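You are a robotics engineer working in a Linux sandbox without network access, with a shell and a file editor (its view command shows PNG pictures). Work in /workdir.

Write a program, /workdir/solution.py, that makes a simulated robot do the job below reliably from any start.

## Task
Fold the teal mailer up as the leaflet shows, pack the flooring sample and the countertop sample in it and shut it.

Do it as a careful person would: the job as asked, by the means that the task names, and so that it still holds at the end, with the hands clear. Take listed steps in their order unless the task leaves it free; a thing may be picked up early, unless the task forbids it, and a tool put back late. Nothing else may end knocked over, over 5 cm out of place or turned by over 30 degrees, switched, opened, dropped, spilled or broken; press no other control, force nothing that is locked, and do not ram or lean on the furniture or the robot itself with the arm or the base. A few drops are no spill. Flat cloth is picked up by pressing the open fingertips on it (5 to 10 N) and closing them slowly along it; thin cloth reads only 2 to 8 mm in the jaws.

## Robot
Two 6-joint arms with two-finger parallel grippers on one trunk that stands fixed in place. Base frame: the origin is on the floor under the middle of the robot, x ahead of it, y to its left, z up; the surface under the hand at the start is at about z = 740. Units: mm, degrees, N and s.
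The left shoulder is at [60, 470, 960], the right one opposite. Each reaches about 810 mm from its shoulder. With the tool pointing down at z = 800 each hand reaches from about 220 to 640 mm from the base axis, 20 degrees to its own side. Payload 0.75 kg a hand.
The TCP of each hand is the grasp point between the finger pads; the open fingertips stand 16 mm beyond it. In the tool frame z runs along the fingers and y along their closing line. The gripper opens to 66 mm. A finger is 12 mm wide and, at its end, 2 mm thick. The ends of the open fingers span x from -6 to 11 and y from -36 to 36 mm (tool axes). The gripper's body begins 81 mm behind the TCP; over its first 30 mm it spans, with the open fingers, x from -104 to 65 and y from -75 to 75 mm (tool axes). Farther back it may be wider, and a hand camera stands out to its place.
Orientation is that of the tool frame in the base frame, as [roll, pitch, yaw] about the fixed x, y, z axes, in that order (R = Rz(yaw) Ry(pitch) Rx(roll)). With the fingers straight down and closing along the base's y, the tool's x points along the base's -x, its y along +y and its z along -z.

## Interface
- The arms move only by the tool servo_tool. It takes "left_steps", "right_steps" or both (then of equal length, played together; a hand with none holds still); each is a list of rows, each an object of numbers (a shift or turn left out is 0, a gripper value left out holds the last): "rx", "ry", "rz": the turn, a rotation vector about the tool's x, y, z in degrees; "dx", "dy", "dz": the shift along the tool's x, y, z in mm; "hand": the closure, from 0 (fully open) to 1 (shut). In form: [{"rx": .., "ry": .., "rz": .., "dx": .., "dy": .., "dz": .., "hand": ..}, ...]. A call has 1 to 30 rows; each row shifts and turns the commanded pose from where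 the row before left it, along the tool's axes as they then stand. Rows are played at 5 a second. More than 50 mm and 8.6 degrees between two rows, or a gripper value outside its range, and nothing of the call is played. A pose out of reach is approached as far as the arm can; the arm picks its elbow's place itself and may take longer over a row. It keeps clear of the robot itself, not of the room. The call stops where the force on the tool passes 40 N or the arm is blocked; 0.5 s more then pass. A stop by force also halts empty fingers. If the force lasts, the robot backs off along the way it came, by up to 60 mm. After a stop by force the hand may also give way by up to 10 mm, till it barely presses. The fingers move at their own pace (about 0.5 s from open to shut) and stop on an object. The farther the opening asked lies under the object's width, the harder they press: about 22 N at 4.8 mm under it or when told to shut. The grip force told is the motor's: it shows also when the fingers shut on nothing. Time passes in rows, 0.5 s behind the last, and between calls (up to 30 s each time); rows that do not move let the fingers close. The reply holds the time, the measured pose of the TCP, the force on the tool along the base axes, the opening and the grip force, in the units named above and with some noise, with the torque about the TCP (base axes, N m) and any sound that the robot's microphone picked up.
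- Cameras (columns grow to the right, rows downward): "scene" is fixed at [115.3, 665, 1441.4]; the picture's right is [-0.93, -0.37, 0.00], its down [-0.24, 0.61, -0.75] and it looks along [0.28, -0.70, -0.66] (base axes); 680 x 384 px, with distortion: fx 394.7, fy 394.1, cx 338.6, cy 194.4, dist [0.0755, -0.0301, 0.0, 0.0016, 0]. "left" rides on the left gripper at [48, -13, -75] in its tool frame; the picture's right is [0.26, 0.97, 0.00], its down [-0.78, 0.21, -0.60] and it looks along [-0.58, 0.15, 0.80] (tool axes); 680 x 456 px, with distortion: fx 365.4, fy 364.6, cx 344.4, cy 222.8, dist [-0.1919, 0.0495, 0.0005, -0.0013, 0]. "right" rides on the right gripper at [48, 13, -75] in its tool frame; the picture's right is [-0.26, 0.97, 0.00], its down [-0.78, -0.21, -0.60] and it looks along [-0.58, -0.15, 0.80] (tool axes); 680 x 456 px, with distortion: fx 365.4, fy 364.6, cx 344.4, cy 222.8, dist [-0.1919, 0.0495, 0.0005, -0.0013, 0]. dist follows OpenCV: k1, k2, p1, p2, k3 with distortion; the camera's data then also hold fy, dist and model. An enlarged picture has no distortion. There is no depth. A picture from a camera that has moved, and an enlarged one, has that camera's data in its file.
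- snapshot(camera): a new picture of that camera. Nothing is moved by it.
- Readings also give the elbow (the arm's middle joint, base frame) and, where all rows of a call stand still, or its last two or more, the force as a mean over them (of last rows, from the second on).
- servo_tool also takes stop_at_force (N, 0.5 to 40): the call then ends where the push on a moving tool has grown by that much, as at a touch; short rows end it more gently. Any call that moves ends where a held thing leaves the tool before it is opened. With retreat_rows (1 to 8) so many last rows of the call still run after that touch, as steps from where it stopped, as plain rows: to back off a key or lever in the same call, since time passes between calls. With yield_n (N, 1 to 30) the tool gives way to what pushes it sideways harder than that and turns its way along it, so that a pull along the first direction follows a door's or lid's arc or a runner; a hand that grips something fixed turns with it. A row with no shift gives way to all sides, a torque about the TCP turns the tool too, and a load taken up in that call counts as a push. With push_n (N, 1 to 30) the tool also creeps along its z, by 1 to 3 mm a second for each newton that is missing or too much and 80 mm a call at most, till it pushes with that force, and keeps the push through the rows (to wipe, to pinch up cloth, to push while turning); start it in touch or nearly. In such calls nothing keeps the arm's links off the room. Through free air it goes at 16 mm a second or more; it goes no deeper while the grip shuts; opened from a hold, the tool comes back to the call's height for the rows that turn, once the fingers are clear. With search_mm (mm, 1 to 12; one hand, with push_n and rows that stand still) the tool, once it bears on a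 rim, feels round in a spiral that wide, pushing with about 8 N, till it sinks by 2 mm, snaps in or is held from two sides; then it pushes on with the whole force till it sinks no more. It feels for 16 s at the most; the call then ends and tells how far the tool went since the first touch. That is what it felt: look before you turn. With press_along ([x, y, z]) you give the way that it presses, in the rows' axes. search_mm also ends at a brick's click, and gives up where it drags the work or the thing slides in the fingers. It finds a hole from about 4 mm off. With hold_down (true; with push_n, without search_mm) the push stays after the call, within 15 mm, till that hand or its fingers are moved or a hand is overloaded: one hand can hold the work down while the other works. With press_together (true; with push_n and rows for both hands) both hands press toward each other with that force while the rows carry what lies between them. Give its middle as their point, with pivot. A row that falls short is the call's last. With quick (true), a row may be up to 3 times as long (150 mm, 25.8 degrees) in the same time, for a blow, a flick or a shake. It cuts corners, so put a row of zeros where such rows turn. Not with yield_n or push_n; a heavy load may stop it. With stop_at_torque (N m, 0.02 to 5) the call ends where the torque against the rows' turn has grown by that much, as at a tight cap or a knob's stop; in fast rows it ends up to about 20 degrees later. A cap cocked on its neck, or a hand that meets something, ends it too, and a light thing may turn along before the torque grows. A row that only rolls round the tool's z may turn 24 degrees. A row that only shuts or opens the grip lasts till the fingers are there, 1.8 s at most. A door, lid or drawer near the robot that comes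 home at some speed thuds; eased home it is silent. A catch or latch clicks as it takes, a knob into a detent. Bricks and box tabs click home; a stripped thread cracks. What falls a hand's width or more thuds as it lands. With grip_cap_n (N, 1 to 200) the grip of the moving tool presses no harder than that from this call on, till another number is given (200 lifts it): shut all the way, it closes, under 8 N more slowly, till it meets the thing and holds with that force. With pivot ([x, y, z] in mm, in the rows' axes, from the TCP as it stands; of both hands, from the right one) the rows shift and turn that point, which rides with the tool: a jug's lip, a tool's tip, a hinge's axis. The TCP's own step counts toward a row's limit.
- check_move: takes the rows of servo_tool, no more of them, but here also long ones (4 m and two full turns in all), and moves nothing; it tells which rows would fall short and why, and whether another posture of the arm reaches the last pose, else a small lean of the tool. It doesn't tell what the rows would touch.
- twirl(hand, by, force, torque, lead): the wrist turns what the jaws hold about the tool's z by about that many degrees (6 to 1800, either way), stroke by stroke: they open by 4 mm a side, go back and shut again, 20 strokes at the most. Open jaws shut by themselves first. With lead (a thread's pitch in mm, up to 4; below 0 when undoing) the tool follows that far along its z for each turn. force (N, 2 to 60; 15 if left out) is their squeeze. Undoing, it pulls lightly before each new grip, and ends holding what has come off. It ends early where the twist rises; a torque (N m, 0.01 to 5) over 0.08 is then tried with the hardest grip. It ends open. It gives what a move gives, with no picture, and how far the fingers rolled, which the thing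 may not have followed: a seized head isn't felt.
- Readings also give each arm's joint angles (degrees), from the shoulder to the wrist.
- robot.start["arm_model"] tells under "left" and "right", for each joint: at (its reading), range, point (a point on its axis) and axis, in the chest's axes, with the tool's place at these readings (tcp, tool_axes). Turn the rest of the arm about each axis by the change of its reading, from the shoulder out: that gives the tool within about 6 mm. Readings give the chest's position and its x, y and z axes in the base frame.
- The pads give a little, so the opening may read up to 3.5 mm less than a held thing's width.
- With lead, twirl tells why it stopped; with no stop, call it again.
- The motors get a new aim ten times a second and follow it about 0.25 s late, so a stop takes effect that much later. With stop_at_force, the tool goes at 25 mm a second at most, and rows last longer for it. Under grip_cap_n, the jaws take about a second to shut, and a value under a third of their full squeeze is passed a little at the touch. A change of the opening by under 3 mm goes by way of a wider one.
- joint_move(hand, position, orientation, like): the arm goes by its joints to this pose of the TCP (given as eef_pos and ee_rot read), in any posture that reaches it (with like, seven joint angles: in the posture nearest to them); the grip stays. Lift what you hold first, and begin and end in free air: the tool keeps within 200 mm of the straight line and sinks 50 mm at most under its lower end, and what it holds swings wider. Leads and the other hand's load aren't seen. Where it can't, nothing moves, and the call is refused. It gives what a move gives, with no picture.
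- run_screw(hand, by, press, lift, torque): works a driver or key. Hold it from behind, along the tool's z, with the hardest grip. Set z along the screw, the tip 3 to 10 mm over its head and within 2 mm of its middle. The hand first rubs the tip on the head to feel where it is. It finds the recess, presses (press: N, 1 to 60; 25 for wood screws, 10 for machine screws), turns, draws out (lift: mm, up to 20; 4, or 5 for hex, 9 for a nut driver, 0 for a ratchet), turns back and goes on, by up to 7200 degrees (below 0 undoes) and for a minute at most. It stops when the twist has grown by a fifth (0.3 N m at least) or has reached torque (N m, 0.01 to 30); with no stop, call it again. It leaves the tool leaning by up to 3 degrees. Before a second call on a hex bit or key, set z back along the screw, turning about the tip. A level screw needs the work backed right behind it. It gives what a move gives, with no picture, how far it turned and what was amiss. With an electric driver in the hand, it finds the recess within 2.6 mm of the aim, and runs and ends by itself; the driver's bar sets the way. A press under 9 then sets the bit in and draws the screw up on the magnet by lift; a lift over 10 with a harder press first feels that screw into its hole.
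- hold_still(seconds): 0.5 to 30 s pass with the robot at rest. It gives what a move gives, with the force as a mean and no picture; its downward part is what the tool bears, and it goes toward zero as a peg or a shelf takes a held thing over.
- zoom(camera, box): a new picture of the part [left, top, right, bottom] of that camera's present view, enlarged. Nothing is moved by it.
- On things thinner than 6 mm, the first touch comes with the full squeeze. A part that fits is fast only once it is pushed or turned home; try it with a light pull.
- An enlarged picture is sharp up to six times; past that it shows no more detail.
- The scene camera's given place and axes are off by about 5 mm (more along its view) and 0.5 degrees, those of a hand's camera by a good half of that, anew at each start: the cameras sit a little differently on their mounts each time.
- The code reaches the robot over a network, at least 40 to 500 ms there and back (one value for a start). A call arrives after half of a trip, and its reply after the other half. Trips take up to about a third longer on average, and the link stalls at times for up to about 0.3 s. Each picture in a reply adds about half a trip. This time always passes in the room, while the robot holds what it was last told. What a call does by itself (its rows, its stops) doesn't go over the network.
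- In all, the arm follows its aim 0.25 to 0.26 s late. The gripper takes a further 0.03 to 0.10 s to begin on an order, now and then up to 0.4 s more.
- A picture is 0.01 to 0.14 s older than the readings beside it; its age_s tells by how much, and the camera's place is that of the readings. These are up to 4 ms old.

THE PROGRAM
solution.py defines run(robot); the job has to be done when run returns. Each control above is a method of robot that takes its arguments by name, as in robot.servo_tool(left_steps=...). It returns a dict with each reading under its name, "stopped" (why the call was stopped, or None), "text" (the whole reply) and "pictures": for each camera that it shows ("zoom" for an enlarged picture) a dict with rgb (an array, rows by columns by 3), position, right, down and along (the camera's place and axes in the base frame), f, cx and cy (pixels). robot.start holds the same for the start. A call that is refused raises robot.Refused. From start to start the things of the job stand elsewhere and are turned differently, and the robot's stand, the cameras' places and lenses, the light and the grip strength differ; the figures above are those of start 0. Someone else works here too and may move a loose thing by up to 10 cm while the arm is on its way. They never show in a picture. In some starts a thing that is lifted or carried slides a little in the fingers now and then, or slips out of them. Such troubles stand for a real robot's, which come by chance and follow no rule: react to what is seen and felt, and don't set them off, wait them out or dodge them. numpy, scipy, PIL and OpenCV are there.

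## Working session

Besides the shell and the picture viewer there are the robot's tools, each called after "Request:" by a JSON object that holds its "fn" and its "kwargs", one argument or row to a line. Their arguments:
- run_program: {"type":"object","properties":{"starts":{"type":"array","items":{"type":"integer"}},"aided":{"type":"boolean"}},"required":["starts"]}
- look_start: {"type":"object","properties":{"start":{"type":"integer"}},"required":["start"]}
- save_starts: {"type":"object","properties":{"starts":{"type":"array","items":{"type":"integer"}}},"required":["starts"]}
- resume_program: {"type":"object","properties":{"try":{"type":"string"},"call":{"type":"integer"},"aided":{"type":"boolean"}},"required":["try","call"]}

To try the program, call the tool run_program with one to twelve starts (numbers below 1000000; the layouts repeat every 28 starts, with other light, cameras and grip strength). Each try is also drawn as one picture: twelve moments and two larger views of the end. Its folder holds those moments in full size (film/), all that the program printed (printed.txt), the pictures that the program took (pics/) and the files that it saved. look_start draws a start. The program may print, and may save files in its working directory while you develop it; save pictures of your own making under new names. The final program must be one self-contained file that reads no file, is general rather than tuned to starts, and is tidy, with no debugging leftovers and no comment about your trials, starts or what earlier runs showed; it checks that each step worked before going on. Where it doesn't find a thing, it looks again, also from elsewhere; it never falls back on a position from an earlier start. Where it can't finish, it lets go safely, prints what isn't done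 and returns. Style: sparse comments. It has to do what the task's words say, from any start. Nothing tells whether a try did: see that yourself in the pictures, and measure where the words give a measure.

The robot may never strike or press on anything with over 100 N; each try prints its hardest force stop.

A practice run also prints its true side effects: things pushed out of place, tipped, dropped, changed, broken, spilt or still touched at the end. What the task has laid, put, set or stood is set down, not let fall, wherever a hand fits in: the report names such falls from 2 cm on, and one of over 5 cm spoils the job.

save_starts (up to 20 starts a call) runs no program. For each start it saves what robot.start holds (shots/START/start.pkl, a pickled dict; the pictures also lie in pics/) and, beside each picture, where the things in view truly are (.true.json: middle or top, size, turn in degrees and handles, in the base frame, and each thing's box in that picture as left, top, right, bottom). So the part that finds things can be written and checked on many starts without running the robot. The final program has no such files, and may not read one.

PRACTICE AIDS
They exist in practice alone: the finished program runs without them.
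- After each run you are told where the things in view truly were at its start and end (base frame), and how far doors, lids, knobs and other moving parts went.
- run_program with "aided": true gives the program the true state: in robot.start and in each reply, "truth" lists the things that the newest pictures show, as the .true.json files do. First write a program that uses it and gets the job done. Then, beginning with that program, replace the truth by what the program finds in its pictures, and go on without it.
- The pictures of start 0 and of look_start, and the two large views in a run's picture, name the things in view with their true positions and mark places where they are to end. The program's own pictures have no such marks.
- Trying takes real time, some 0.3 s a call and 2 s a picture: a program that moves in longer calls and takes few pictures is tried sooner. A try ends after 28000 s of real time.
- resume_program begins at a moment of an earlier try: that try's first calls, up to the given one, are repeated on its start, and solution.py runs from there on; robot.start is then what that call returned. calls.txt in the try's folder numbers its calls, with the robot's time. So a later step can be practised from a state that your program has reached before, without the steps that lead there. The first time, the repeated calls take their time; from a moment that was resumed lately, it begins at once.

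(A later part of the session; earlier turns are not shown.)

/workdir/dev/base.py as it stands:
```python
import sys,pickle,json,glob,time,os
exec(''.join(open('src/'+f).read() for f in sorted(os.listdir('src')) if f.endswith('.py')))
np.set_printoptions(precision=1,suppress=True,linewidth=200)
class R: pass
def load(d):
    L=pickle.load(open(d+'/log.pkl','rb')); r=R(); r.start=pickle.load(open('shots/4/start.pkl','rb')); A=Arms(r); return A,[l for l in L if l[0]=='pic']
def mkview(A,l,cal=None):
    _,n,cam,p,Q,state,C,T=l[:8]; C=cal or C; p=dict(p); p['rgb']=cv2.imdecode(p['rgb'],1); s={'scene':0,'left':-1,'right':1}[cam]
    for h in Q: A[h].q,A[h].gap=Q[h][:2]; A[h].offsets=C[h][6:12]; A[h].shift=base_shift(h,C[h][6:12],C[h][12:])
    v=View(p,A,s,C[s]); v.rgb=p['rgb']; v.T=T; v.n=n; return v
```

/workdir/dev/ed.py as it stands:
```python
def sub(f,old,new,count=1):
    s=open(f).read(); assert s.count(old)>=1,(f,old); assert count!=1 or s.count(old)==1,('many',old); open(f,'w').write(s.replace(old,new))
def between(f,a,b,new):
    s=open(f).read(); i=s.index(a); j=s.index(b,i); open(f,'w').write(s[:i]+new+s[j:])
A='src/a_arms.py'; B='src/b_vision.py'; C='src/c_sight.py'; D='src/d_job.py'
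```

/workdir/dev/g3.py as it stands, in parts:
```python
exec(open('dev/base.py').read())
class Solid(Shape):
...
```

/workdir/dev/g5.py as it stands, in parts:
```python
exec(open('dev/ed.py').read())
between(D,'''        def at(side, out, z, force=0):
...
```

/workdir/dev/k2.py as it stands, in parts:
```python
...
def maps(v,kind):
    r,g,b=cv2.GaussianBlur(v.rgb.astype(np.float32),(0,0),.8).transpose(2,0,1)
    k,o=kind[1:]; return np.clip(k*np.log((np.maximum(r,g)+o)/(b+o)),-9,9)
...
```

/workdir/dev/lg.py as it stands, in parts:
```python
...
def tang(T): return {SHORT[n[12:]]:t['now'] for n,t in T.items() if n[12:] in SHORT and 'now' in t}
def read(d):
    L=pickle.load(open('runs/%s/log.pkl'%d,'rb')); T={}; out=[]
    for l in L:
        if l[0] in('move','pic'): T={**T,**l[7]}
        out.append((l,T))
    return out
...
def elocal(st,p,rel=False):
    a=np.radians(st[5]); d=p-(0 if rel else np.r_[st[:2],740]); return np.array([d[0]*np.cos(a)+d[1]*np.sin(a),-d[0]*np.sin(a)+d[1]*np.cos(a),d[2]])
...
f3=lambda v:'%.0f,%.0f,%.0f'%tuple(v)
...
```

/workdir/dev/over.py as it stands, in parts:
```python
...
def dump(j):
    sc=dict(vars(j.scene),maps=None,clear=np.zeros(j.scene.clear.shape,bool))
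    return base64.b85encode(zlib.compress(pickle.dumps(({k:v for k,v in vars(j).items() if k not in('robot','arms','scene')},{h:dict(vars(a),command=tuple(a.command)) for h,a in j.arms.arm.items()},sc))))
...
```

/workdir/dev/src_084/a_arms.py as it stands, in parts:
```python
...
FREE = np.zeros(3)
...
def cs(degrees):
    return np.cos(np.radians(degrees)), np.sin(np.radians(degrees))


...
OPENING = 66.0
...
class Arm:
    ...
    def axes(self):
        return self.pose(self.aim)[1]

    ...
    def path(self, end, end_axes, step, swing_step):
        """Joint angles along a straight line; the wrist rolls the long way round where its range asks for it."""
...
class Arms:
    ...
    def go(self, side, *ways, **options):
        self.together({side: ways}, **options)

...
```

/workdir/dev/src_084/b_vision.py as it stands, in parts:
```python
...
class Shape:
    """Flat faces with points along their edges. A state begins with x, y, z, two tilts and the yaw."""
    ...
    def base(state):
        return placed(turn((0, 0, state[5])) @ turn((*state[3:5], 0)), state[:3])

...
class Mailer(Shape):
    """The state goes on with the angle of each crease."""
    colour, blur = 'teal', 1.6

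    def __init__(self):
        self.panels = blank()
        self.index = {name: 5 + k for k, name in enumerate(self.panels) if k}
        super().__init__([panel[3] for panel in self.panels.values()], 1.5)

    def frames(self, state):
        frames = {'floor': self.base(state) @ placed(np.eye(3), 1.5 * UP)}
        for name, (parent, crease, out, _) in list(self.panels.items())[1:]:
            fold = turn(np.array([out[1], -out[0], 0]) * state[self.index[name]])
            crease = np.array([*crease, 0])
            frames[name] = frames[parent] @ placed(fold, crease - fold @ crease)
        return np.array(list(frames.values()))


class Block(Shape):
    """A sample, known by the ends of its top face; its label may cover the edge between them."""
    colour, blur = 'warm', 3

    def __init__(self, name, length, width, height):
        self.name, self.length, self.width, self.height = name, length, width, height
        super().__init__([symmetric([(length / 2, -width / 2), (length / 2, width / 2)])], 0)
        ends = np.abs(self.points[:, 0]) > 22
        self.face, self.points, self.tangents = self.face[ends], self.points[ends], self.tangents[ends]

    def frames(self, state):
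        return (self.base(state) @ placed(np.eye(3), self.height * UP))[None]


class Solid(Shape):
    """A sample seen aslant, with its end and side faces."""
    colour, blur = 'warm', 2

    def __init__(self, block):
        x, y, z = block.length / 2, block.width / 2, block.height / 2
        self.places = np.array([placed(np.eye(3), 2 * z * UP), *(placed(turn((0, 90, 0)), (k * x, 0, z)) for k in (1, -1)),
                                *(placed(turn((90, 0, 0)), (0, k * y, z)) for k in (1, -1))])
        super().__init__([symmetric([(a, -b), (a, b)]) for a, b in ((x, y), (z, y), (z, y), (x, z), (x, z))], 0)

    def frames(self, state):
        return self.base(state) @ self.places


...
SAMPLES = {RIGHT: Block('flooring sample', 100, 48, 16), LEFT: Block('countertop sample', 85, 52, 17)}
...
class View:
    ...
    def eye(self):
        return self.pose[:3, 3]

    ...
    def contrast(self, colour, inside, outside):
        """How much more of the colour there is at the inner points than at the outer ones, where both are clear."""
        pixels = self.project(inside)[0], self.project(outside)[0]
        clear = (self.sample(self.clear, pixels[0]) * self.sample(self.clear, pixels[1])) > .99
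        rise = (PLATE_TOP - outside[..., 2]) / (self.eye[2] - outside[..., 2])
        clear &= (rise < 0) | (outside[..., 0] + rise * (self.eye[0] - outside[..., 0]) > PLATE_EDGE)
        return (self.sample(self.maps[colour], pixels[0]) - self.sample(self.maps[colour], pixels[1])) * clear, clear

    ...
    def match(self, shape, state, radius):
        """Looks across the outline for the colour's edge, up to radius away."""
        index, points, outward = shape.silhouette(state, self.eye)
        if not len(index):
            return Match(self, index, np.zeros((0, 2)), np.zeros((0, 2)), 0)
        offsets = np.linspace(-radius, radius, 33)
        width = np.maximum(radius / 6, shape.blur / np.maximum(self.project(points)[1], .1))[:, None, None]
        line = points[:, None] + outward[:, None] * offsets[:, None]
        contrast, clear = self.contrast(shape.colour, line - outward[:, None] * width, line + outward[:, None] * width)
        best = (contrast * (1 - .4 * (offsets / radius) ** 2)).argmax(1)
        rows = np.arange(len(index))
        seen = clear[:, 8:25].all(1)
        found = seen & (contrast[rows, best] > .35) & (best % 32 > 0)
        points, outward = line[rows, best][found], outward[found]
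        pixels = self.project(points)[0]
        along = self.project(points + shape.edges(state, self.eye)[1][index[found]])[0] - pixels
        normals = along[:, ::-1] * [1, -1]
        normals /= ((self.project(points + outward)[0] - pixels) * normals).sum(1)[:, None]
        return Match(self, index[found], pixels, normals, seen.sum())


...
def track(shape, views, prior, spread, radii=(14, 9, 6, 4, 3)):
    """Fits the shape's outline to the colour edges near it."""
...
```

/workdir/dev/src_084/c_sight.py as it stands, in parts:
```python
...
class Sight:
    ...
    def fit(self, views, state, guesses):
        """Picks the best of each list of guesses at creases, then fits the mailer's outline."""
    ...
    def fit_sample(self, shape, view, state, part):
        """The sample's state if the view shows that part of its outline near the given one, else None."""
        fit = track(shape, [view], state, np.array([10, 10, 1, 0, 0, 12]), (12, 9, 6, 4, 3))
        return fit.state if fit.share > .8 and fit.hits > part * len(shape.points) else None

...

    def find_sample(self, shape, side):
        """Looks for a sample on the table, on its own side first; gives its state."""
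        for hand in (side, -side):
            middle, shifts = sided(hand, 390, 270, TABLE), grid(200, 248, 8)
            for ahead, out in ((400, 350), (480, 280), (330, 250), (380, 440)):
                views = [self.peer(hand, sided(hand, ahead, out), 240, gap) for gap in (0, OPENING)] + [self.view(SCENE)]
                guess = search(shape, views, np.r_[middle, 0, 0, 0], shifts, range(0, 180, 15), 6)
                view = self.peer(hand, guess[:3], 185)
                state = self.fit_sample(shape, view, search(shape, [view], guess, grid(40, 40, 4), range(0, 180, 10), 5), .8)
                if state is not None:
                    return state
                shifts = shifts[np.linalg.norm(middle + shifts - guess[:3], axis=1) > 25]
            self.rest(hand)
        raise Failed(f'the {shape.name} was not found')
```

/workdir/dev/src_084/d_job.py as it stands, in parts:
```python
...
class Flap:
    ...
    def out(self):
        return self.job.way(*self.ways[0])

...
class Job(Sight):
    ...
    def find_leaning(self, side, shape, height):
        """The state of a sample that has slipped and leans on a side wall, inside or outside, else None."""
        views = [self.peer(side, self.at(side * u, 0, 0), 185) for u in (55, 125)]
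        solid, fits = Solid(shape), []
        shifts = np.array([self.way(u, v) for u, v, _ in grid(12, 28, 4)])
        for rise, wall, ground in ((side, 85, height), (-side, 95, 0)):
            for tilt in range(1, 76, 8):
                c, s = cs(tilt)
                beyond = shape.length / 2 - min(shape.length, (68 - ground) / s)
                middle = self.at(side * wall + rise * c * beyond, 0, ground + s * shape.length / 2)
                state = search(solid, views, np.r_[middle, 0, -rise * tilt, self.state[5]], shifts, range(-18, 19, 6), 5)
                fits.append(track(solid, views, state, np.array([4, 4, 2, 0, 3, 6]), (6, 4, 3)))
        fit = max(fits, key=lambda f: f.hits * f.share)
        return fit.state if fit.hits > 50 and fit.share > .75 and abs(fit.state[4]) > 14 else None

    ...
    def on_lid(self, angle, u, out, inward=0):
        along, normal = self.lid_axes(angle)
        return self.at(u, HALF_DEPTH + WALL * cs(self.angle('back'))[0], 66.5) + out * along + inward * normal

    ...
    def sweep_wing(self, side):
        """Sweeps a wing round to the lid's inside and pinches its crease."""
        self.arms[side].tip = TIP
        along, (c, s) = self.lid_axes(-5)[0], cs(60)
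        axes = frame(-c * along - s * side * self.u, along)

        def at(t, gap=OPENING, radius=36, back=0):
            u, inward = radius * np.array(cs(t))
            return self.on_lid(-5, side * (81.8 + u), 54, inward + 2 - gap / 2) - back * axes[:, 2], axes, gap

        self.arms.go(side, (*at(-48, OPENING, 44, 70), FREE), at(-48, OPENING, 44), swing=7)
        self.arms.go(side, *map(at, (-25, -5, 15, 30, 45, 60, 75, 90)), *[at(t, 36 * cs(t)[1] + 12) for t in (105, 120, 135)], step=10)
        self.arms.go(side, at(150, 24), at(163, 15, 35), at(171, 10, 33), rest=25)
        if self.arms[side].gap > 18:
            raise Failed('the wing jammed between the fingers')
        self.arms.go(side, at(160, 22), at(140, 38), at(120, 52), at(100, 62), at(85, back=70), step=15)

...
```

```bash
cd /workdir; python3 dev/pv.py 084_start58 657,670,721 084_start78 632,636 raw; cp dev/t.png dev/t1.png; python3 dev/pv.py 084_start58 657,670,721 084_start78 632,636 warm;  python3 dev/lg.py 084_start78 s 610 660; python3 dev/lg.py 084_start60 m 268 284 both; python3 dev/lg.py 084_start66 m 284 298 both
```

```text
== 084_start78
   613 floor sample>grasp 374,-359,79 true 377,-360,-101 1 0.00
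   632 count sample>grasp 362,306,0 true 364,306,180 1 0.00
   636 count sample>grasp 362,306,0 true 370,367,-179 0 0.00
   636 !! the countertop sample was moved pack>pack_sample>grasp
   649 count _sample>peer 368,367,1 true 370,367,-179 1 0.00
   651 count sample>grasp 368,367,1 true 370,367,-179 1 0.00
   655 count sample>grasp 368,366,1 true 370,367,-179 1 0.00
== 084_start60
268 _front>hold_floor>calm R(56,-60,79 e1,-4,-3 F-2,6,-3 g65.9) L(-51,24,4 e0,0,-0 F6,-2,13 g0.0) M342,15,741/-57/0 f=5 Rbe=102 Lbe=94  
269 fold_front>fold R(58,-132,2 e3,-3,-3 F-1,2,3 g65.9) L(-52,25,4 e-0,1,-1 F4,-2,13 g0.0) M342,15,741/-57/0   
270 fold_front>fold>skim R(58,-132,1 e3,-3,-0 F3,-3,15 g65.9) L(-52,25,4 e-0,1,-1 F5,-1,13 g0.0) M342,15,741/-57/0   
271 fold_front>fold>skim R(58,-132,1 e3,-4,-1 F8,-14,14 g65.9) L(-52,25,4 e-1,1,-1 F5,-2,12 g0.0) M342,16,741/-57/0   
272 fold_front>fold>skim R(58,-131,1 e3,-4,-1 F8,-15,14 g65.9) L(-52,25,4 e-1,1,-1 F5,-2,13 g0.0) M342,16,741/-57/0   
273 fold_front>fold>skim R(57,-130,1 e2,-5,-1 F6,-16,14 g65.9) L(-52,25,4 e-1,1,-1 F6,-0,12 g0.0) M341,16,741/-57/0   
274 fold_front>fold>skim R(57,-128,1 e2,-5,-1 F7,-16,14 g65.9) L(-52,25,4 e-1,1,-1 F6,-1,12 g0.0) M341,16,741/-57/0   
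275 fold_front>fold>skim R(56,-127,1 e1,-5,-2 F6,-16,15 g65.9) L(-52,25,4 e-1,1,-1 F6,-0,12 g0.0) M341,16,741/-57/0   
276 fold_front>fold>skim R(56,-126,1 e1,-5,-2 F4,-14,10 g65.9) L(-52,25,4 e-1,1,-1 F5,-1,13 g0.0) M341,16,741/-57/0   
277 fold_front>fold R(57,-77,46 e2,-47,-2 F2,-7,-3 g65.9) L(-53,30,4 e-2,6,-0 F2,2,16 g0.0) M349,20,742/-54/0 f=57 Lbe=95  
278 fold_front>fold R(57,-25,44 e2,5,-4 F2,-13,3 g65.9) L(-53,30,4 e-2,6,-0 F3,2,15 g0.0) M349,20,741/-54/0 f=114  
282 fold_front>fold R(58,-16,30 e3,-4,-1 F-1,1,4 g65.9) L(-50,21,7 e0,6,3 F-2,-0,1 g0.0) M350,21,741/-53/0 f=144 Rfe=-18 Lfe=-18 stopped in row 16 (left hand): the force on the tool passed its limit at 40 N (the readings are from after the stop); the commanded pose is now the measured one 
283 d_front>fold>halt>sync R(58,-16,31 e0,-0,0 F1,1,4 g65.9) L(-50,21,7 e-0,0,-0 F-1,0,2 g0.0) M350,21,741/-53/0 Rfe=-16 Lfe=-16  
284 d_front>fold>halt>sync R(57,-16,31 e-0,-0,0 F-0,0,4 g65.9) L(-51,21,6 e-1,-0,-1 F-2,0,-1 g0.0) M350,22,741/-53/0   
   284 !! an arm was stopped: stopped in row 16 (left hand): the force on the tool passed its limit  fold_front>fold>halt>sync
== 084_start66
284 fold_front>fold>skim R(56,-129,1 e1,-1,-1 F4,-10,10 g66.0) L(-54,25,4 e-2,0,-0 F9,-0,13 g0.2) M343,28,741/-57/0 f=5 Rbe=102 Lbe=94  
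285 fold_front>fold>skim R(56,-129,1 e1,-2,-2 F7,-16,12 g66.0) L(-54,25,4 e-2,0,-0 F8,-0,13 g0.2) M343,28,741/-57/0   
286 fold_front>fold>skim R(55,-128,1 e0,-3,-2 F5,-15,11 g66.0) L(-54,25,4 e-2,0,-0 F9,-1,12 g0.2) M343,28,741/-57/0   
287 fold_front>fold>skim R(55,-127,1 e0,-3,-3 F4,-12,9 g66.0) L(-54,25,4 e-2,0,-0 F9,-1,13 g0.2) M343,28,741/-57/0   
288 fold_front>fold>skim R(55,-125,0 e-0,-2,-3 F2,-10,3 g66.0) L(-54,25,5 e-2,0,-0 F7,-0,12 g0.2) M343,28,741/-57/0   
289 fold_front>fold>skim R(56,-122,2 e1,1,-3 F1,-5,0 g66.0) L(-54,25,5 e-2,0,-0 F7,-0,12 g0.2) M343,28,741/-57/0   
290 fold_front>fold>skim R(56,-121,1 e1,-1,-3 F4,-9,4 g66.0) L(-54,25,5 e-2,0,-0 F7,1,12 g0.2) M343,28,741/-57/0   
291 fold_front>fold R(58,-81,42 e3,-51,-5 F6,-15,2 g66.0) L(-56,32,5 e-4,7,-0 F4,3,14 g0.2) M351,34,741/-54/0 f=50 Lbe=95  
292 fold_front>fold R(56,-23,45 e1,7,-3 F2,-13,4 g66.0) L(-56,31,5 e-4,7,-0 F4,5,12 g0.2) M351,34,741/-54/0 f=113  
296 fold_front>fold R(58,-15,30 e3,-2,-1 F-3,10,3 g65.9) L(-51,19,7 e-2,6,3 F0,1,0 g0.2) M353,36,741/-52/0 f=143 Rfe=-17 Lfe=-17 stopped in row 17 (left hand): the force on the tool passed its limit at 40 N (the readings are from after the stop); the commanded pose is now the measured one 
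297 d_front>fold>halt>sync R(58,-15,30 e0,-0,-0 F-0,2,3 g66.0) L(-51,19,7 e-0,0,-0 F1,0,1 g0.2) M353,36,741/-52/0 Rfe=-14 Lfe=-14  
298 d_front>fold>halt>sync R(58,-15,30 e-0,-0,0 F0,1,3 g66.0) L(-51,19,7 e-0,-0,0 F1,-0,-0 g0.2) M353,37,741/-52/0   
   298 !! an arm was stopped: stopped in row 17 (left hand): the force on the tool passed its limit  fold_front>fold>halt>sync
```

View /workdir/dev/t1.png

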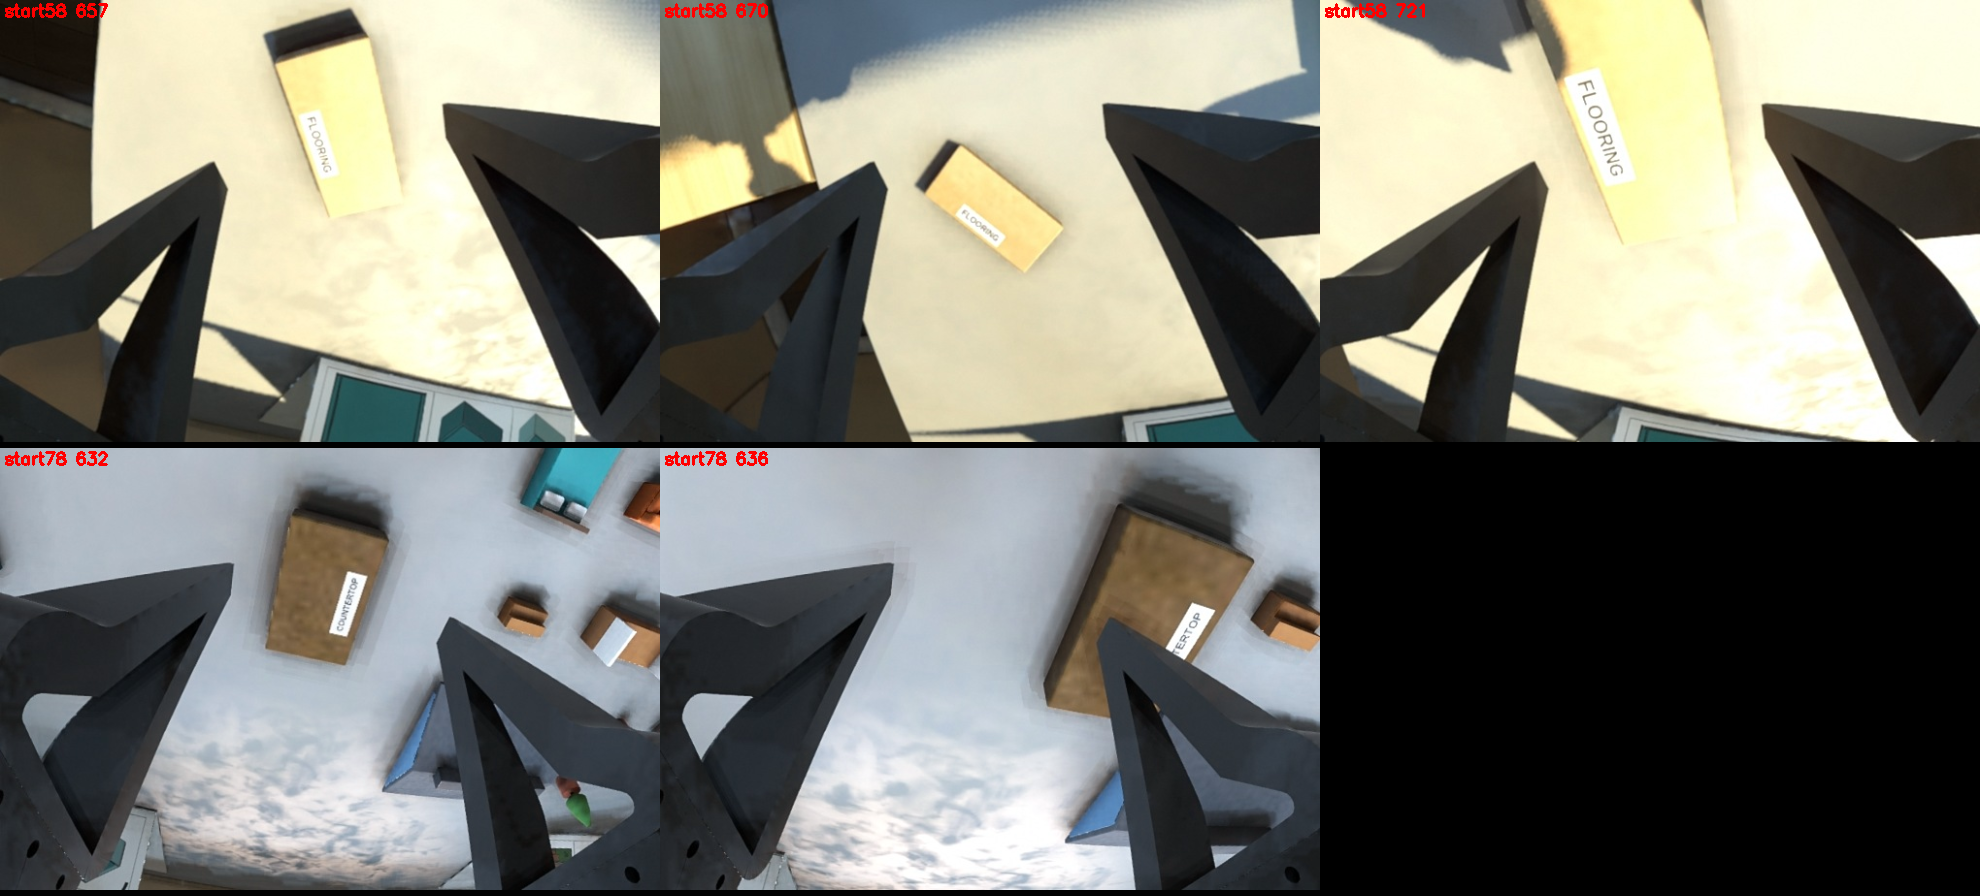

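View /workdir/dev/t.png

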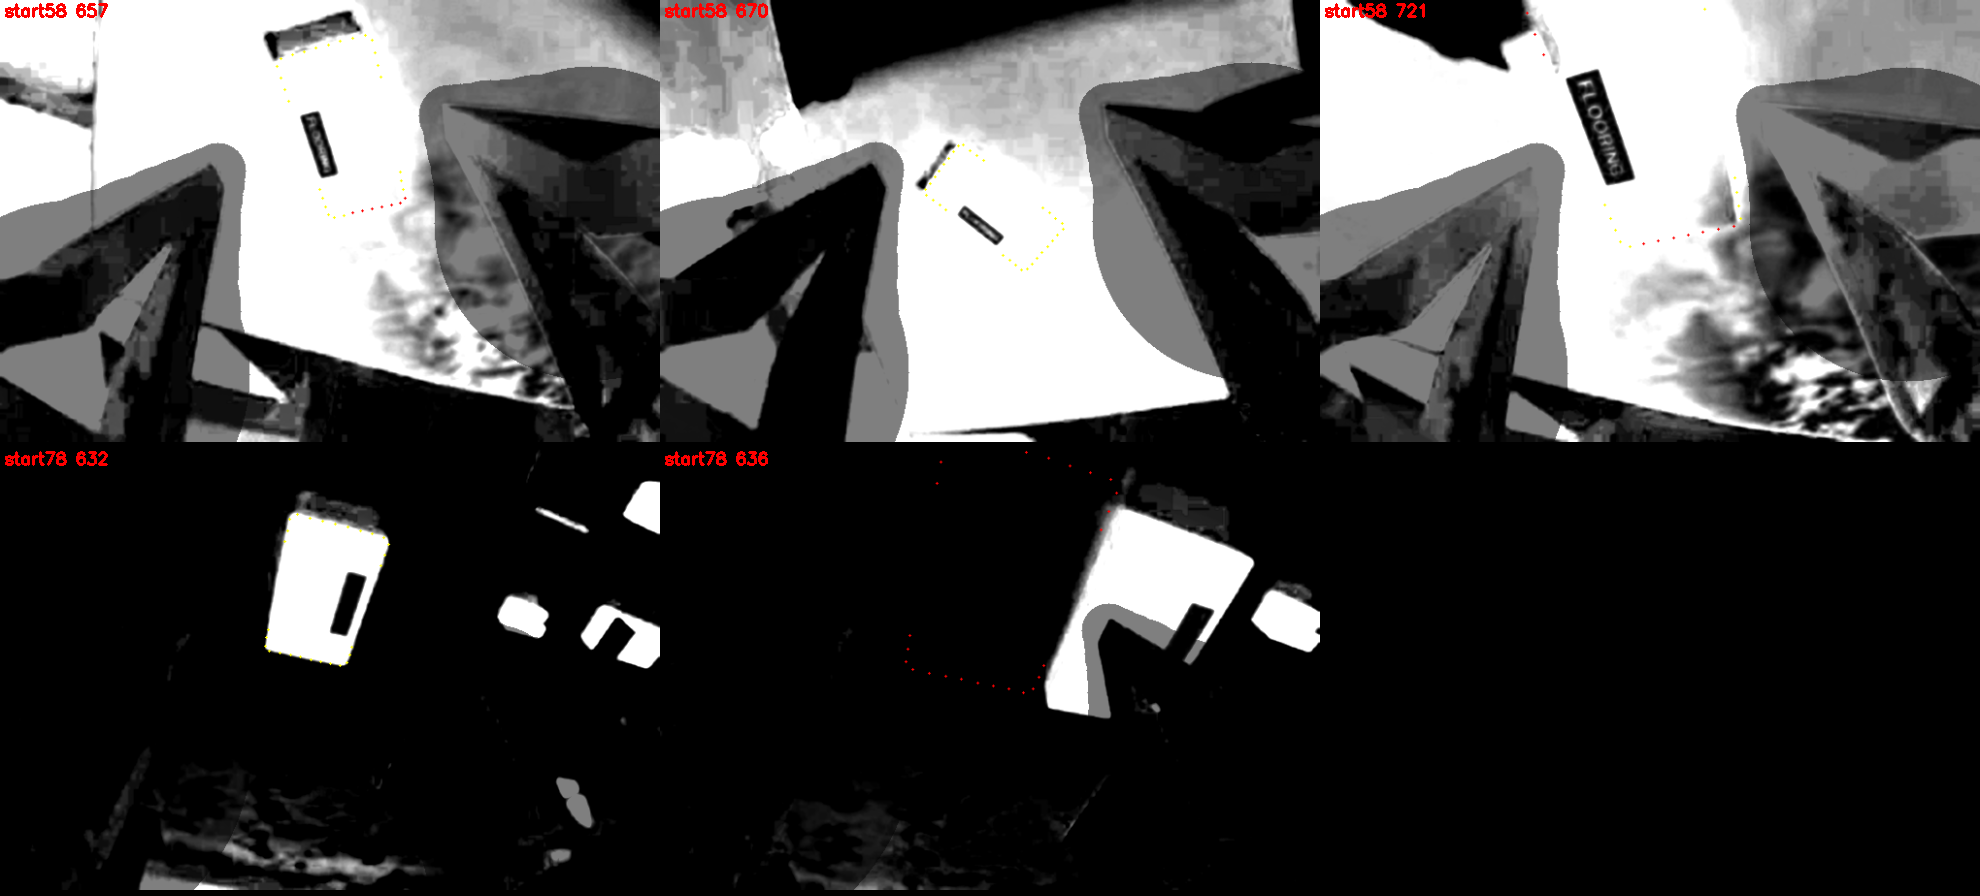

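```bash
cd /workdir; cat > dev/g6.py <<'E'
exec(open('dev/base.py').read())
sys.path.insert(0,'dev'); out=[]
for d in sorted(glob.glob('runs/08[34]_*')):
    L=pickle.load(open(d+'/log.pkl','rb')); A,_=load(d); last=None; T={}
    for l in L:
        if l[0]=='pic': last=l
        if l[0] in('pic','move'): T={**T,**l[7]}
        if l[0]=='sample':
            sh=[s for s in SAMPLES.values() if s.name==l[2]][0]; names=[n for n,_ in last[8]]; kind='find' if 'find_sample' in names else 'grasp'
            v=mkview(A,last); t=T.get(l[2]); ok=t is not None and np.linalg.norm(np.subtract(t['centre'][:2],l[3][:2]))<16 and t['tilt']<5 and t['centre'][2]<750
            if kind=='grasp' and v.eye[2]<870: kind='close'
            r=[]; w=v.maps['warm'].copy()
            for g in (1,1.5,2):
                v.maps['warm']=w*g; f=track(sh,[v],l[3],np.array([10,10,1,0,0,12]),(12,9,6,4,3)); r.append((round(float(f.share),2),round(f.hits/len(sh.points),2)))
            out.append((kind,bool(ok),d[-2:],l[1],r))
pickle.dump(out,open('dev/g6.pkl','wb'))
for kind in('find','grasp','close'):
    for ok in(True,False):
        X=[o for o in out if o[:2]==(kind,ok)]; print(kind,ok,len(X))
        for g in range(3): print('   g',g,[(o[2],o[3],*map(float,o[4][g])) for o in sorted(X,key=lambda o:o[4][g][kind=='find'],reverse=not ok)[:7]])
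E
python3 dev/g6.py; cat > dev/g7.py <<'E'
import sys,glob; sys.path.insert(0,'dev')
from lg import *
for d in sorted(glob.glob('runs/08[234]_*')):
    d=d[5:]; mv=[(l,T) for l,T in read(d) if l[0]=='move' and 'fold_front' in [n for n,_ in l[8]]]; s=d
    for i,(l,T) in enumerate(mv):
        if l[3]=='hold_still' or l[9]:
            l=mv[i-(not l[9])][0]; a=l[5][-1]; s+='  L%s F%s f%.0f%s'%(f3(elocal(l[6],a[0])),f3(elocal(l[6],a[4],1)),tang(T)['front'],' STOP' if l[9] else '')
    print(s)
E
python3 dev/g7.py
```

```text
find True 57
   g 0 [('57', 60, 0.97, 0.97), ('31', 60, 1.0, 1.0), ('31', 68, 1.0, 1.0), ('31', 683, 1.0, 1.0), ('33', 60, 1.0, 1.0), ('33', 85, 1.0, 1.0), ('33', 709, 1.0, 1.0)]
   g 1 [('31', 60, 1.0, 1.0), ('31', 68, 1.0, 1.0), ('31', 683, 1.0, 1.0), ('33', 60, 1.0, 1.0), ('33', 85, 1.0, 1.0), ('33', 709, 1.0, 1.0), ('37', 60, 1.0, 1.0)]
   g 2 [('31', 60, 1.0, 1.0), ('31', 68, 1.0, 1.0), ('31', 683, 1.0, 1.0), ('33', 60, 1.0, 1.0), ('33', 85, 1.0, 1.0), ('33', 709, 1.0, 1.0), ('37', 60, 1.0, 1.0)]
find False 98
   g 0 [('76', 68, 0.75, 0.75), ('68', 684, 0.68, 0.68), ('57', 690, 0.9, 0.64), ('68', 691, 0.57, 0.57), ('68', 698, 0.54, 0.54), ('57', 781, 0.54, 0.54), ('37', 670, 1.0, 0.5)]
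   g 1 [('68', 684, 0.79, 0.79), ('76', 68, 0.71, 0.71), ('57', 690, 0.9, 0.64), ('57', 676, 0.61, 0.61), ('68', 691, 0.57, 0.57), ('68', 705, 0.89, 0.57), ('57', 949, 0.57, 0.57)]
   g 2 [('68', 684, 0.75, 0.75), ('76', 68, 0.75, 0.75), ('57', 690, 1.0, 0.71), ('57', 676, 0.68, 0.68), ('57', 1101, 0.9, 0.64), ('68', 705, 0.94, 0.61), ('57', 949, 0.61, 0.61)]
grasp True 76
   g 0 [('58', 672, 0.66, 0.66), ('58', 657, 0.72, 0.72), ('58', 687, 0.72, 0.72), ('58', 702, 0.78, 0.78), ('58', 736, 0.81, 0.81), ('58', 755, 0.81, 0.81), ('58', 717, 0.84, 0.84)]
   g 1 [('58', 687, 0.75, 0.75), ('58', 672, 0.78, 0.78), ('58', 657, 0.81, 0.81), ('58', 702, 0.81, 0.81), ('58', 736, 0.84, 0.84), ('58', 755, 0.91, 0.91), ('58', 717, 0.94, 0.94)]
   g 2 [('58', 702, 0.84, 0.84), ('58', 657, 0.88, 0.88), ('58', 672, 0.88, 0.88), ('58', 687, 0.88, 0.88), ('58', 755, 0.91, 0.91), ('58', 736, 0.94, 0.94), ('31', 70, 1.0, 1.0)]
grasp False 0
   g 0 []
   g 1 []
   g 2 []
close True 67
   g 0 [('58', 721, 0.58, 0.34), ('58', 759, 0.58, 0.34), ('58', 740, 0.67, 0.38), ('58', 74, 0.83, 0.54), ('31', 74, 1.0, 0.75), ('31', 616, 1.0, 0.62), ('31', 640, 1.0, 0.54)]
   g 1 [('58', 721, 0.75, 0.47), ('58', 740, 0.79, 0.47), ('58', 759, 0.8, 0.5), ('31', 74, 1.0, 0.75), ('31', 616, 1.0, 0.62), ('31', 640, 1.0, 0.54), ('31', 689, 1.0, 0.54)]
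   g 2 [('58', 721, 0.8, 0.5), ('58', 759, 0.85, 0.53), ('58', 740, 0.89, 0.53), ('31', 74, 1.0, 0.75), ('31', 616, 1.0, 0.62), ('31', 640, 1.0, 0.54), ('31', 689, 1.0, 0.54)]
close False 1
   g 0 [('78', 636, 0.0, 0.0)]
   g 1 [('78', 636, 0.0, 0.0)]
   g 2 [('78', 636, 0.05, 0.04)]
082_start31
082_start33
082_start34  L-47,21,9 F2,0,0 f145 STOP  L-50,20,5 F3,-0,13 f149
082_start36  L-53,18,4 F2,2,16 f149
082_start37
082_start39  L-51,19,4 F0,6,17 f156
082_start40  L-49,18,8 F-1,-1,2 f143 STOP  L-51,19,4 F2,-0,15 f152
082_start42  L-52,19,4 F1,3,17 f153
082_start43  L-51,20,5 F0,3,19 f151
082_start44  L-48,19,5 F-0,3,17 f152
082_start46  L-50,20,3 F2,3,19 f154
082_start47  L-51,20,4 F1,2,18 f151
083_start31  L-52,16,4 F1,2,19 f153
083_start33  L-51,17,3 F1,3,19 f154
083_start37  L-51,17,4 F2,5,16 f153
083_start49  L-50,17,5 F2,4,15 f148
083_start51  L-51,19,4 F1,2,17 f149
083_start52  L-51,17,5 F1,3,17 f151
083_start54  L-51,20,4 F2,2,16 f153
083_start55  L-51,19,4 F3,2,15 f150
083_start67  L-49,19,4 F3,2,16 f151
083_start68  L-50,19,4 F2,3,16 f152
083_start74  L-52,20,4 F1,4,17 f153
083_start75  L-51,19,4 F3,2,16 f149
084_start56  L-51,19,5 F2,1,16 f6  L-53,22,5 F5,3,15 f156
084_start57  L-54,21,4 F3,1,17 f150
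084_start58  L-51,18,4 F1,2,19 f154
084_start60  L-50,21,7 F-2,-0,1 f144 STOP  L-50,21,4 F2,0,15 f151
084_start62  L-52,21,5 F2,2,16 f150
084_start63  L-50,18,4 F1,3,17 f150
084_start66  L-51,19,7 F0,1,0 f143 STOP  L-48,19,5 F4,0,12 f151
084_start69  L-52,20,4 F2,1,18 f151
084_start73  L-50,19,4 F2,3,18 f152
084_start76  L-53,19,4 F1,3,17 f152
084_start78  L-46,19,5 F-3,2,20 f151
084_start81  L-49,19,4 F0,5,14 f152
```

```bash
cd /workdir; cat > dev/g8.py <<'E'
import sys,glob; sys.path.insert(0,'dev')
from lg import *
def grid(x,y,z): return np.array([[a,b,c] for a in np.linspace(*x) for b in np.linspace(*y) for c in np.linspace(*z)])
P={'rail':grid((-18,21,5),(-75,75,19),(-105,-72,5)),'prot':grid((-104,-38,8),(-25,25,6),(-140,-100,5)),'cam':grid((35,70,5),(-28,28,7),(-100,-65,5)),'body':grid((-40,40,5),(-35,35,5),(-230,-111,9))}
for d in sorted(glob.glob('runs/08[234]_*')):
    d=d[5:]; mv=[(l,T) for l,T in read(d) if l[0]=='move' and 'fold_front' in [n for n,_ in l[8]]]; s=d
    for i,(l,T) in enumerate(mv):
        if l[3]=='hold_still' or l[9]:
            l=mv[i-(not l[9])][0]; B={}
            for h,tip in((-1,[5.5,0,16]),(1,None)):
                a=l[5][h]
                if tip is None: tip=[5.5-5,np.sign(-a[2][:,1]@[np.cos(np.radians(l[6][5]+90)),np.sin(np.radians(l[6][5]+90)),0])*33,16]
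                B[h]={k:a[0]+(p-tip)@a[2].T for k,p in P.items()}
            best=min((np.linalg.norm(B[-1][k][:,None]-B[1][j],axis=2).min(),k,j) for k in P for j in P)
            s+='  %.0f %s-%s R%s qL%s%s'%(*best,f3(elocal(l[6],l[5][1][0])),l[5][-1][5].round(),' STOP' if l[9] else '')
    print(s)
E
python3 dev/g8.py; python3 dev/lg.py 082_start34 m 200 330 both | grep -B4 stopped
```

```text
082_start31
082_start33
082_start34  20 rail-cam R57,-15,28 qL[ 51.  32. 111.  41.  15.  44.] STOP  25 rail-cam R57,-11,30 qL[ 52.  33. 110.  40.  15.  44.]
082_start36  28 rail-cam R58,-14,30 qL[ 51.  33. 111.  41.  15.  46.]
082_start37
082_start39  24 rail-cam R56,-15,26 qL[ 48.  34. 108.  42.  20.  43.]
082_start40  24 rail-cam R57,-14,33 qL[ 48.  33. 110.  45.  18.  43.] STOP  26 rail-cam R57,-11,31 qL[ 49.  33. 110.  47.  17.  42.]
082_start42  25 rail-cam R55,-16,27 qL[ 50.  34. 109.  40.  19.  45.]
082_start43  23 rail-cam R54,-15,27 qL[ 49.  34. 109.  43.  17.  44.]
082_start44  21 rail-cam R55,-17,26 qL[ 50.  34. 109.  42.  16.  47.]
082_start46  25 rail-cam R57,-16,26 qL[ 49.  35. 107.  40.  20.  46.]
082_start47  26 rail-cam R57,-17,27 qL[ 50.  34. 108.  39.  19.  48.]
083_start31  25 rail-cam R56,-17,28 qL[ 48.  34. 108.  42.  21.  48.]
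083_start33  26 rail-cam R58,-18,26 qL[ 51.  34. 108.  36.  19.  44.]
083_start37  26 rail-cam R58,-19,26 qL[ 51.  34. 109.  35.  18.  42.]
083_start49  23 rail-cam R56,-16,27 qL[ 49.  33. 109.  41.  18.  41.]
083_start51  27 rail-cam R58,-14,29 qL[ 49.  33. 111.  46.  15.  41.]
083_start52  25 rail-cam R56,-15,28 qL[ 50.  33. 110.  42.  17.  41.]
083_start54  25 rail-cam R56,-14,28 qL[ 50.  33. 110.  43.  16.  42.]
083_start55  25 rail-cam R55,-16,29 qL[ 50.  34. 108.  40.  20.  45.]
083_start67  22 rail-cam R54,-15,27 qL[ 50.  34. 108.  40.  19.  47.]
083_start68  25 rail-cam R57,-16,28 qL[ 49.  33. 110.  45.  16.  46.]
083_start74  26 rail-cam R56,-17,27 qL[ 48.  34. 107.  40.  21.  44.]
083_start75  26 rail-cam R57,-18,28 qL[ 49.  34. 108.  41.  19.  45.]
084_start56  28 rail-cam R62,-14,19 qL[ 51.  34. 109.  39.  17.  45.]  24 rail-cam R54,-10,27 qL[ 50.  33. 109.  39.  16.  46.]
084_start57  28 rail-cam R57,-14,26 qL[ 47.  34. 108.  45.  20.  44.]
084_start58  26 rail-cam R57,-14,27 qL[ 49.  33. 111.  46.  17.  43.]
084_start60  26 rail-cam R58,-16,30 qL[ 48.  33. 109.  41.  20.  46.] STOP  27 rail-cam R58,-10,32 qL[ 50.  34. 109.  43.  19.  46.]
084_start62  28 rail-cam R58,-15,28 qL[ 53.  33. 110.  38.  14.  48.]
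084_start63  26 rail-cam R57,-16,28 qL[ 50.  33. 111.  45.  15.  43.]
084_start66  27 rail-cam R58,-15,30 qL[ 48.  32. 112.  46.  17.  40.] STOP  25 rail-cam R59,-11,31 qL[ 50.  34. 109.  42.  17.  45.]
084_start69  25 rail-cam R56,-16,27 qL[ 51.  35. 106.  35.  22.  51.]
084_start73  24 rail-cam R56,-16,28 qL[ 51.  34. 108.  39.  18.  48.]
084_start76  24 rail-cam R53,-16,27 qL[ 49.  34. 109.  44.  19.  43.]
084_start78  21 rail-cam R56,-14,29 qL[ 51.  35. 107.  36.  19.  45.]
084_start81  23 rail-cam R56,-15,27 qL[ 49.  34. 107.  39.  20.  49.]
312 fold_front>fold>skim R(55,-127,1 e-0,-5,-3 F4,-11,9 g66.0) L(-49,25,5 e-1,-0,-0 F5,-1,12 g0.0) M339,20,741/-57/0   
313 fold_front>fold>skim R(55,-124,1 e0,-3,-3 F3,-9,3 g66.0) L(-49,25,5 e-1,-0,-0 F4,-1,12 g0.0) M339,20,741/-57/0   
314 fold_front>fold R(57,-82,43 e2,-52,-5 F5,-15,3 g66.0) L(-50,31,5 e-1,6,-1 F1,3,17 g0.0) M345,25,741/-55/0 f=50  
315 fold_front>fold R(58,-25,45 e3,5,-3 F4,-12,5 g66.0) L(-50,31,5 e-2,6,-0 F2,3,15 g0.0) M345,25,741/-55/0 f=112  
319 fold_front>fold R(57,-15,28 e2,-2,-3 F-1,6,5 g65.9) L(-47,21,9 e2,6,3 F2,0,0 g0.0) M346,26,741/-54/0 f=145 Rfe=-22 Lfe=-22 stopped in row 17 (left hand): the force on the tool passed its limit at 40 N (the readings are from after the stop); the commanded pose is now the measured one 
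320 d_front>fold>halt>sync R(57,-15,30 e0,0,2 F2,-7,2 g66.0) L(-47,20,8 e-0,-0,-0 F-1,-1,1 g0.0) M347,27,741/-54/0 f=143 Rfe=-18 Lfe=-18  
321 d_front>fold>halt>sync R(56,-13,30 e-1,1,2 F-2,6,3 g66.0) L(-47,21,8 e-0,0,-0 F-2,0,0 g0.0) M348,29,741/-54/0 Rfe=-16 Lfe=-16  
   321 !! an arm was stopped: stopped in row 17 (left hand): the force on the tool passed its limit  fold_front>fold>halt>sync
```

```bash
cd /workdir; cat > dev/g9.py <<'E'
exec(open('dev/ed.py').read())
between(D,'        def at(t, gap=OPENING, radius=36, back=0):','        if self.arms[side].gap > 18','''        # At first the finger pushes near the lid's crease, or the lid gives way; then it keeps off the wing's edge.
        def at(t, gap=OPENING, back=0):
            u, inward = np.interp(t, (35, 75, 150, 171), (42, 37, 36, 33)) * np.array(cs(t))
            out = np.interp(t, (35, 75), (45, 52))
            return self.on_lid(-5, side * (81.8 + u), out, inward + 2 - gap / 2) - back * axes[:, 2], axes, gap

        self.arms.go(side, (*at(-45, back=70), FREE), at(-45), swing=7)
        self.arms.go(side, *map(at, (-25, -5, 15, 30, 45, 60, 75, 90)), *[at(t, 37 * cs(t)[1] + 12) for t in (105, 120, 135)], step=10)
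        self.arms.go(side, at(150, 24), at(163, 15), at(171, 10), rest=25)
''')
sub(B,"colour, blur = 'teal', 1.6","colour, blur, edge = 'teal', 1.6, .35")
sub(B,"colour, blur = 'warm', 3","colour, blur, edge = 'warm', 3, .18")
sub(B,"colour, blur = 'warm', 2","colour, blur, edge = 'warm', 2, .35")
sub(B,"(contrast[rows, best] > .35)","(contrast[rows, best] > shape.edge)")
sub(C,"fit.share > .8 and fit.hits > part","fit.share > .6 and fit.hits > part")
sub(C,"range(0, 180, 10), 5), .8)","range(0, 180, 10), 5), .85)")
sub(D,"for rise, wall, ground in ((side, 85, height), (-side, 95, 0)):","for rise, wall, ground in {(side, 85, height), (side, 85, 3), (-side, 95, 0)}:")
sub(D,"for tilt in range(1, 76, 8):","for tilt in range(1, 90, 8):")
E
python3 dev/g9.py; cat > dev/g3.py <<'E'
exec(open('dev/base.py').read())
for d in sorted(glob.glob('runs/08[34]_*')):
    A,P=load(d); P=[l for l in P if 'find_leaning' in [n for n,_ in l[8]]]
    for l1,l2 in list(zip(P[::2],P[1::2]))[:2]:
        side={'left':-1,'right':1}[l1[2]]; shape=SAMPLES[side]; height=3 if side>0 else 19; j=Job.__new__(Job); j.state=l1[5]; views=[mkview(A,l) for l in(l1,l2)]; j.peer=lambda *a:views.pop(0)
        t0=time.time(); s=j.find_leaning(side,shape,height)
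        t=l2[7][shape.name]; print(d[-7:],l1[1],np.round(t['centre']),round(t['tilt']),round(t['yaw']),'%.1fs'%(time.time()-t0), s is not None and ((s[:3]+Shape.base(s)[:3,2]*8).round(),s[4:].round()))
E
python3 dev/g3.py; python3 dev/pv.py 084_start57 619,621 084_start73 614,616 raw; python3 dev/lg.py 084_start73 m 612 625
```

```text
start31 657 [336. 137. 748.] 0 91 2.1s False
start33 681 [360. 149. 748.] 0 90 1.6s False
start37 644 [341. 114. 782.] 67 -90 1.6s (array([342., 110., 782.]), array([-70., -94.]))
start37 727 [341. 114. 782.] 67 -90 1.7s (array([342., 110., 782.]), array([-70., -94.]))
start52 594 [347. -67. 792.] 67 90 2.1s (array([350., -70., 790.]), array([-67., -94.]))
start54 632 [368. 124. 780.] 55 -90 2.9s (array([367., 124., 775.]), array([-55., -92.]))
start55 647 [336.  38. 767.] 180 89 3.0s False
start67 611 [338. -63. 790.] 61 -89 1.9s (array([342., -61., 791.]), array([-63., -96.]))
start68 660 [330.  50. 791.] 36 -90 3.1s (array([333.,  54., 780.]), array([ 47., -85.]))
start68 741 [331.  49. 791.] 35 -89 2.8s (array([334.,  54., 780.]), array([ 48., -85.]))
start74 608 [345.  33. 767.] 0 90 2.5s False
start57 619 [341.  72. 785.] 90 97 1.8s False
start57 704 [341.  72. 785.] 90 -146 1.9s False
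start62 727 [346. -59. 789.] 57 90 1.0s (array([347., -62., 791.]), array([ -62., -101.]))
start73 614 [343. -69. 790.] 60 -89 1.2s (array([343., -63., 787.]), array([-60., -93.]))
start73 629 [314. -97. 789.] 56 -74 2.0s (array([312., -92., 785.]), array([-56., -74.]))
start76 651 [321. 117. 782.] 65 -89 3.0s (array([322., 113., 781.]), array([-66., -92.]))
start81 666 [348. 111. 782.] 62 -90 3.2s (array([349., 115., 778.]), array([-62., -93.]))
== 084_start73
613 e>fl>find_leaning>peer R(64,-70,182 e0,-0,-3 F8,-6,-1 g66.3) M342,-1,741/-89/0 f=88 b=85 l=-33 t=-1 Rfe=90 Rbe=90 Ro=90 Rr=91 Ri=89 Lfe=90 Lbe=90 Lo=90 Lr=93 Li=87  
615 e>fl>find_leaning>peer R(98,-50,181 e2,0,-4 F-9,7,-0 g66.3) M342,-1,741/-89/0   
617 k>pack_sample>lay_flat R(67,3,107 e1,-1,-5 F-1,2,3 g66.3) M342,-1,741/-89/0   
618 sample>lay_flat>settle R(65,2,112 e-1,-2,-0 F1,0,-5 g66.3) M342,-1,741/-89/0   
619 sample>lay_flat>settle R(66,6,114 e0,2,2 F-1,-0,-4 g66.3) M342,-1,741/-89/0   
620 k>pack_sample>lay_flat R(63,9,67 e-3,5,17 F2,-3,30 g65.4) M346,2,742/-89/0 Rfe=91 Rbe=91 Rr=93 Ri=86  
621 k_sample>lay_flat>grip R(69,6,46 e3,2,-5 F-3,1,4 g0.1) M308,-29,741/-74/0 l=-32 Rfe=90 Rbe=90  
   621 !! the flooring sample is not in the fingers pack>pack_sample>lay_flat>grip
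622 ample>withdraw>release R(68,7,98 e2,3,-2 F-1,1,-3 g25.1) M309,-31,741/-74/0   
623 k_sample>withdraw>lift R(68,7,128 e2,3,-2 F1,-1,-4 g25.1) M309,-31,741/-74/0   
624 k_sample>withdraw>rest R(265,-21,166 e2,1,-4 F-5,6,-1 g66.2) L(-256,-18,172 e1,-3,2 F0,0,0 g65.7) M309,-31,741/-74/0   
```

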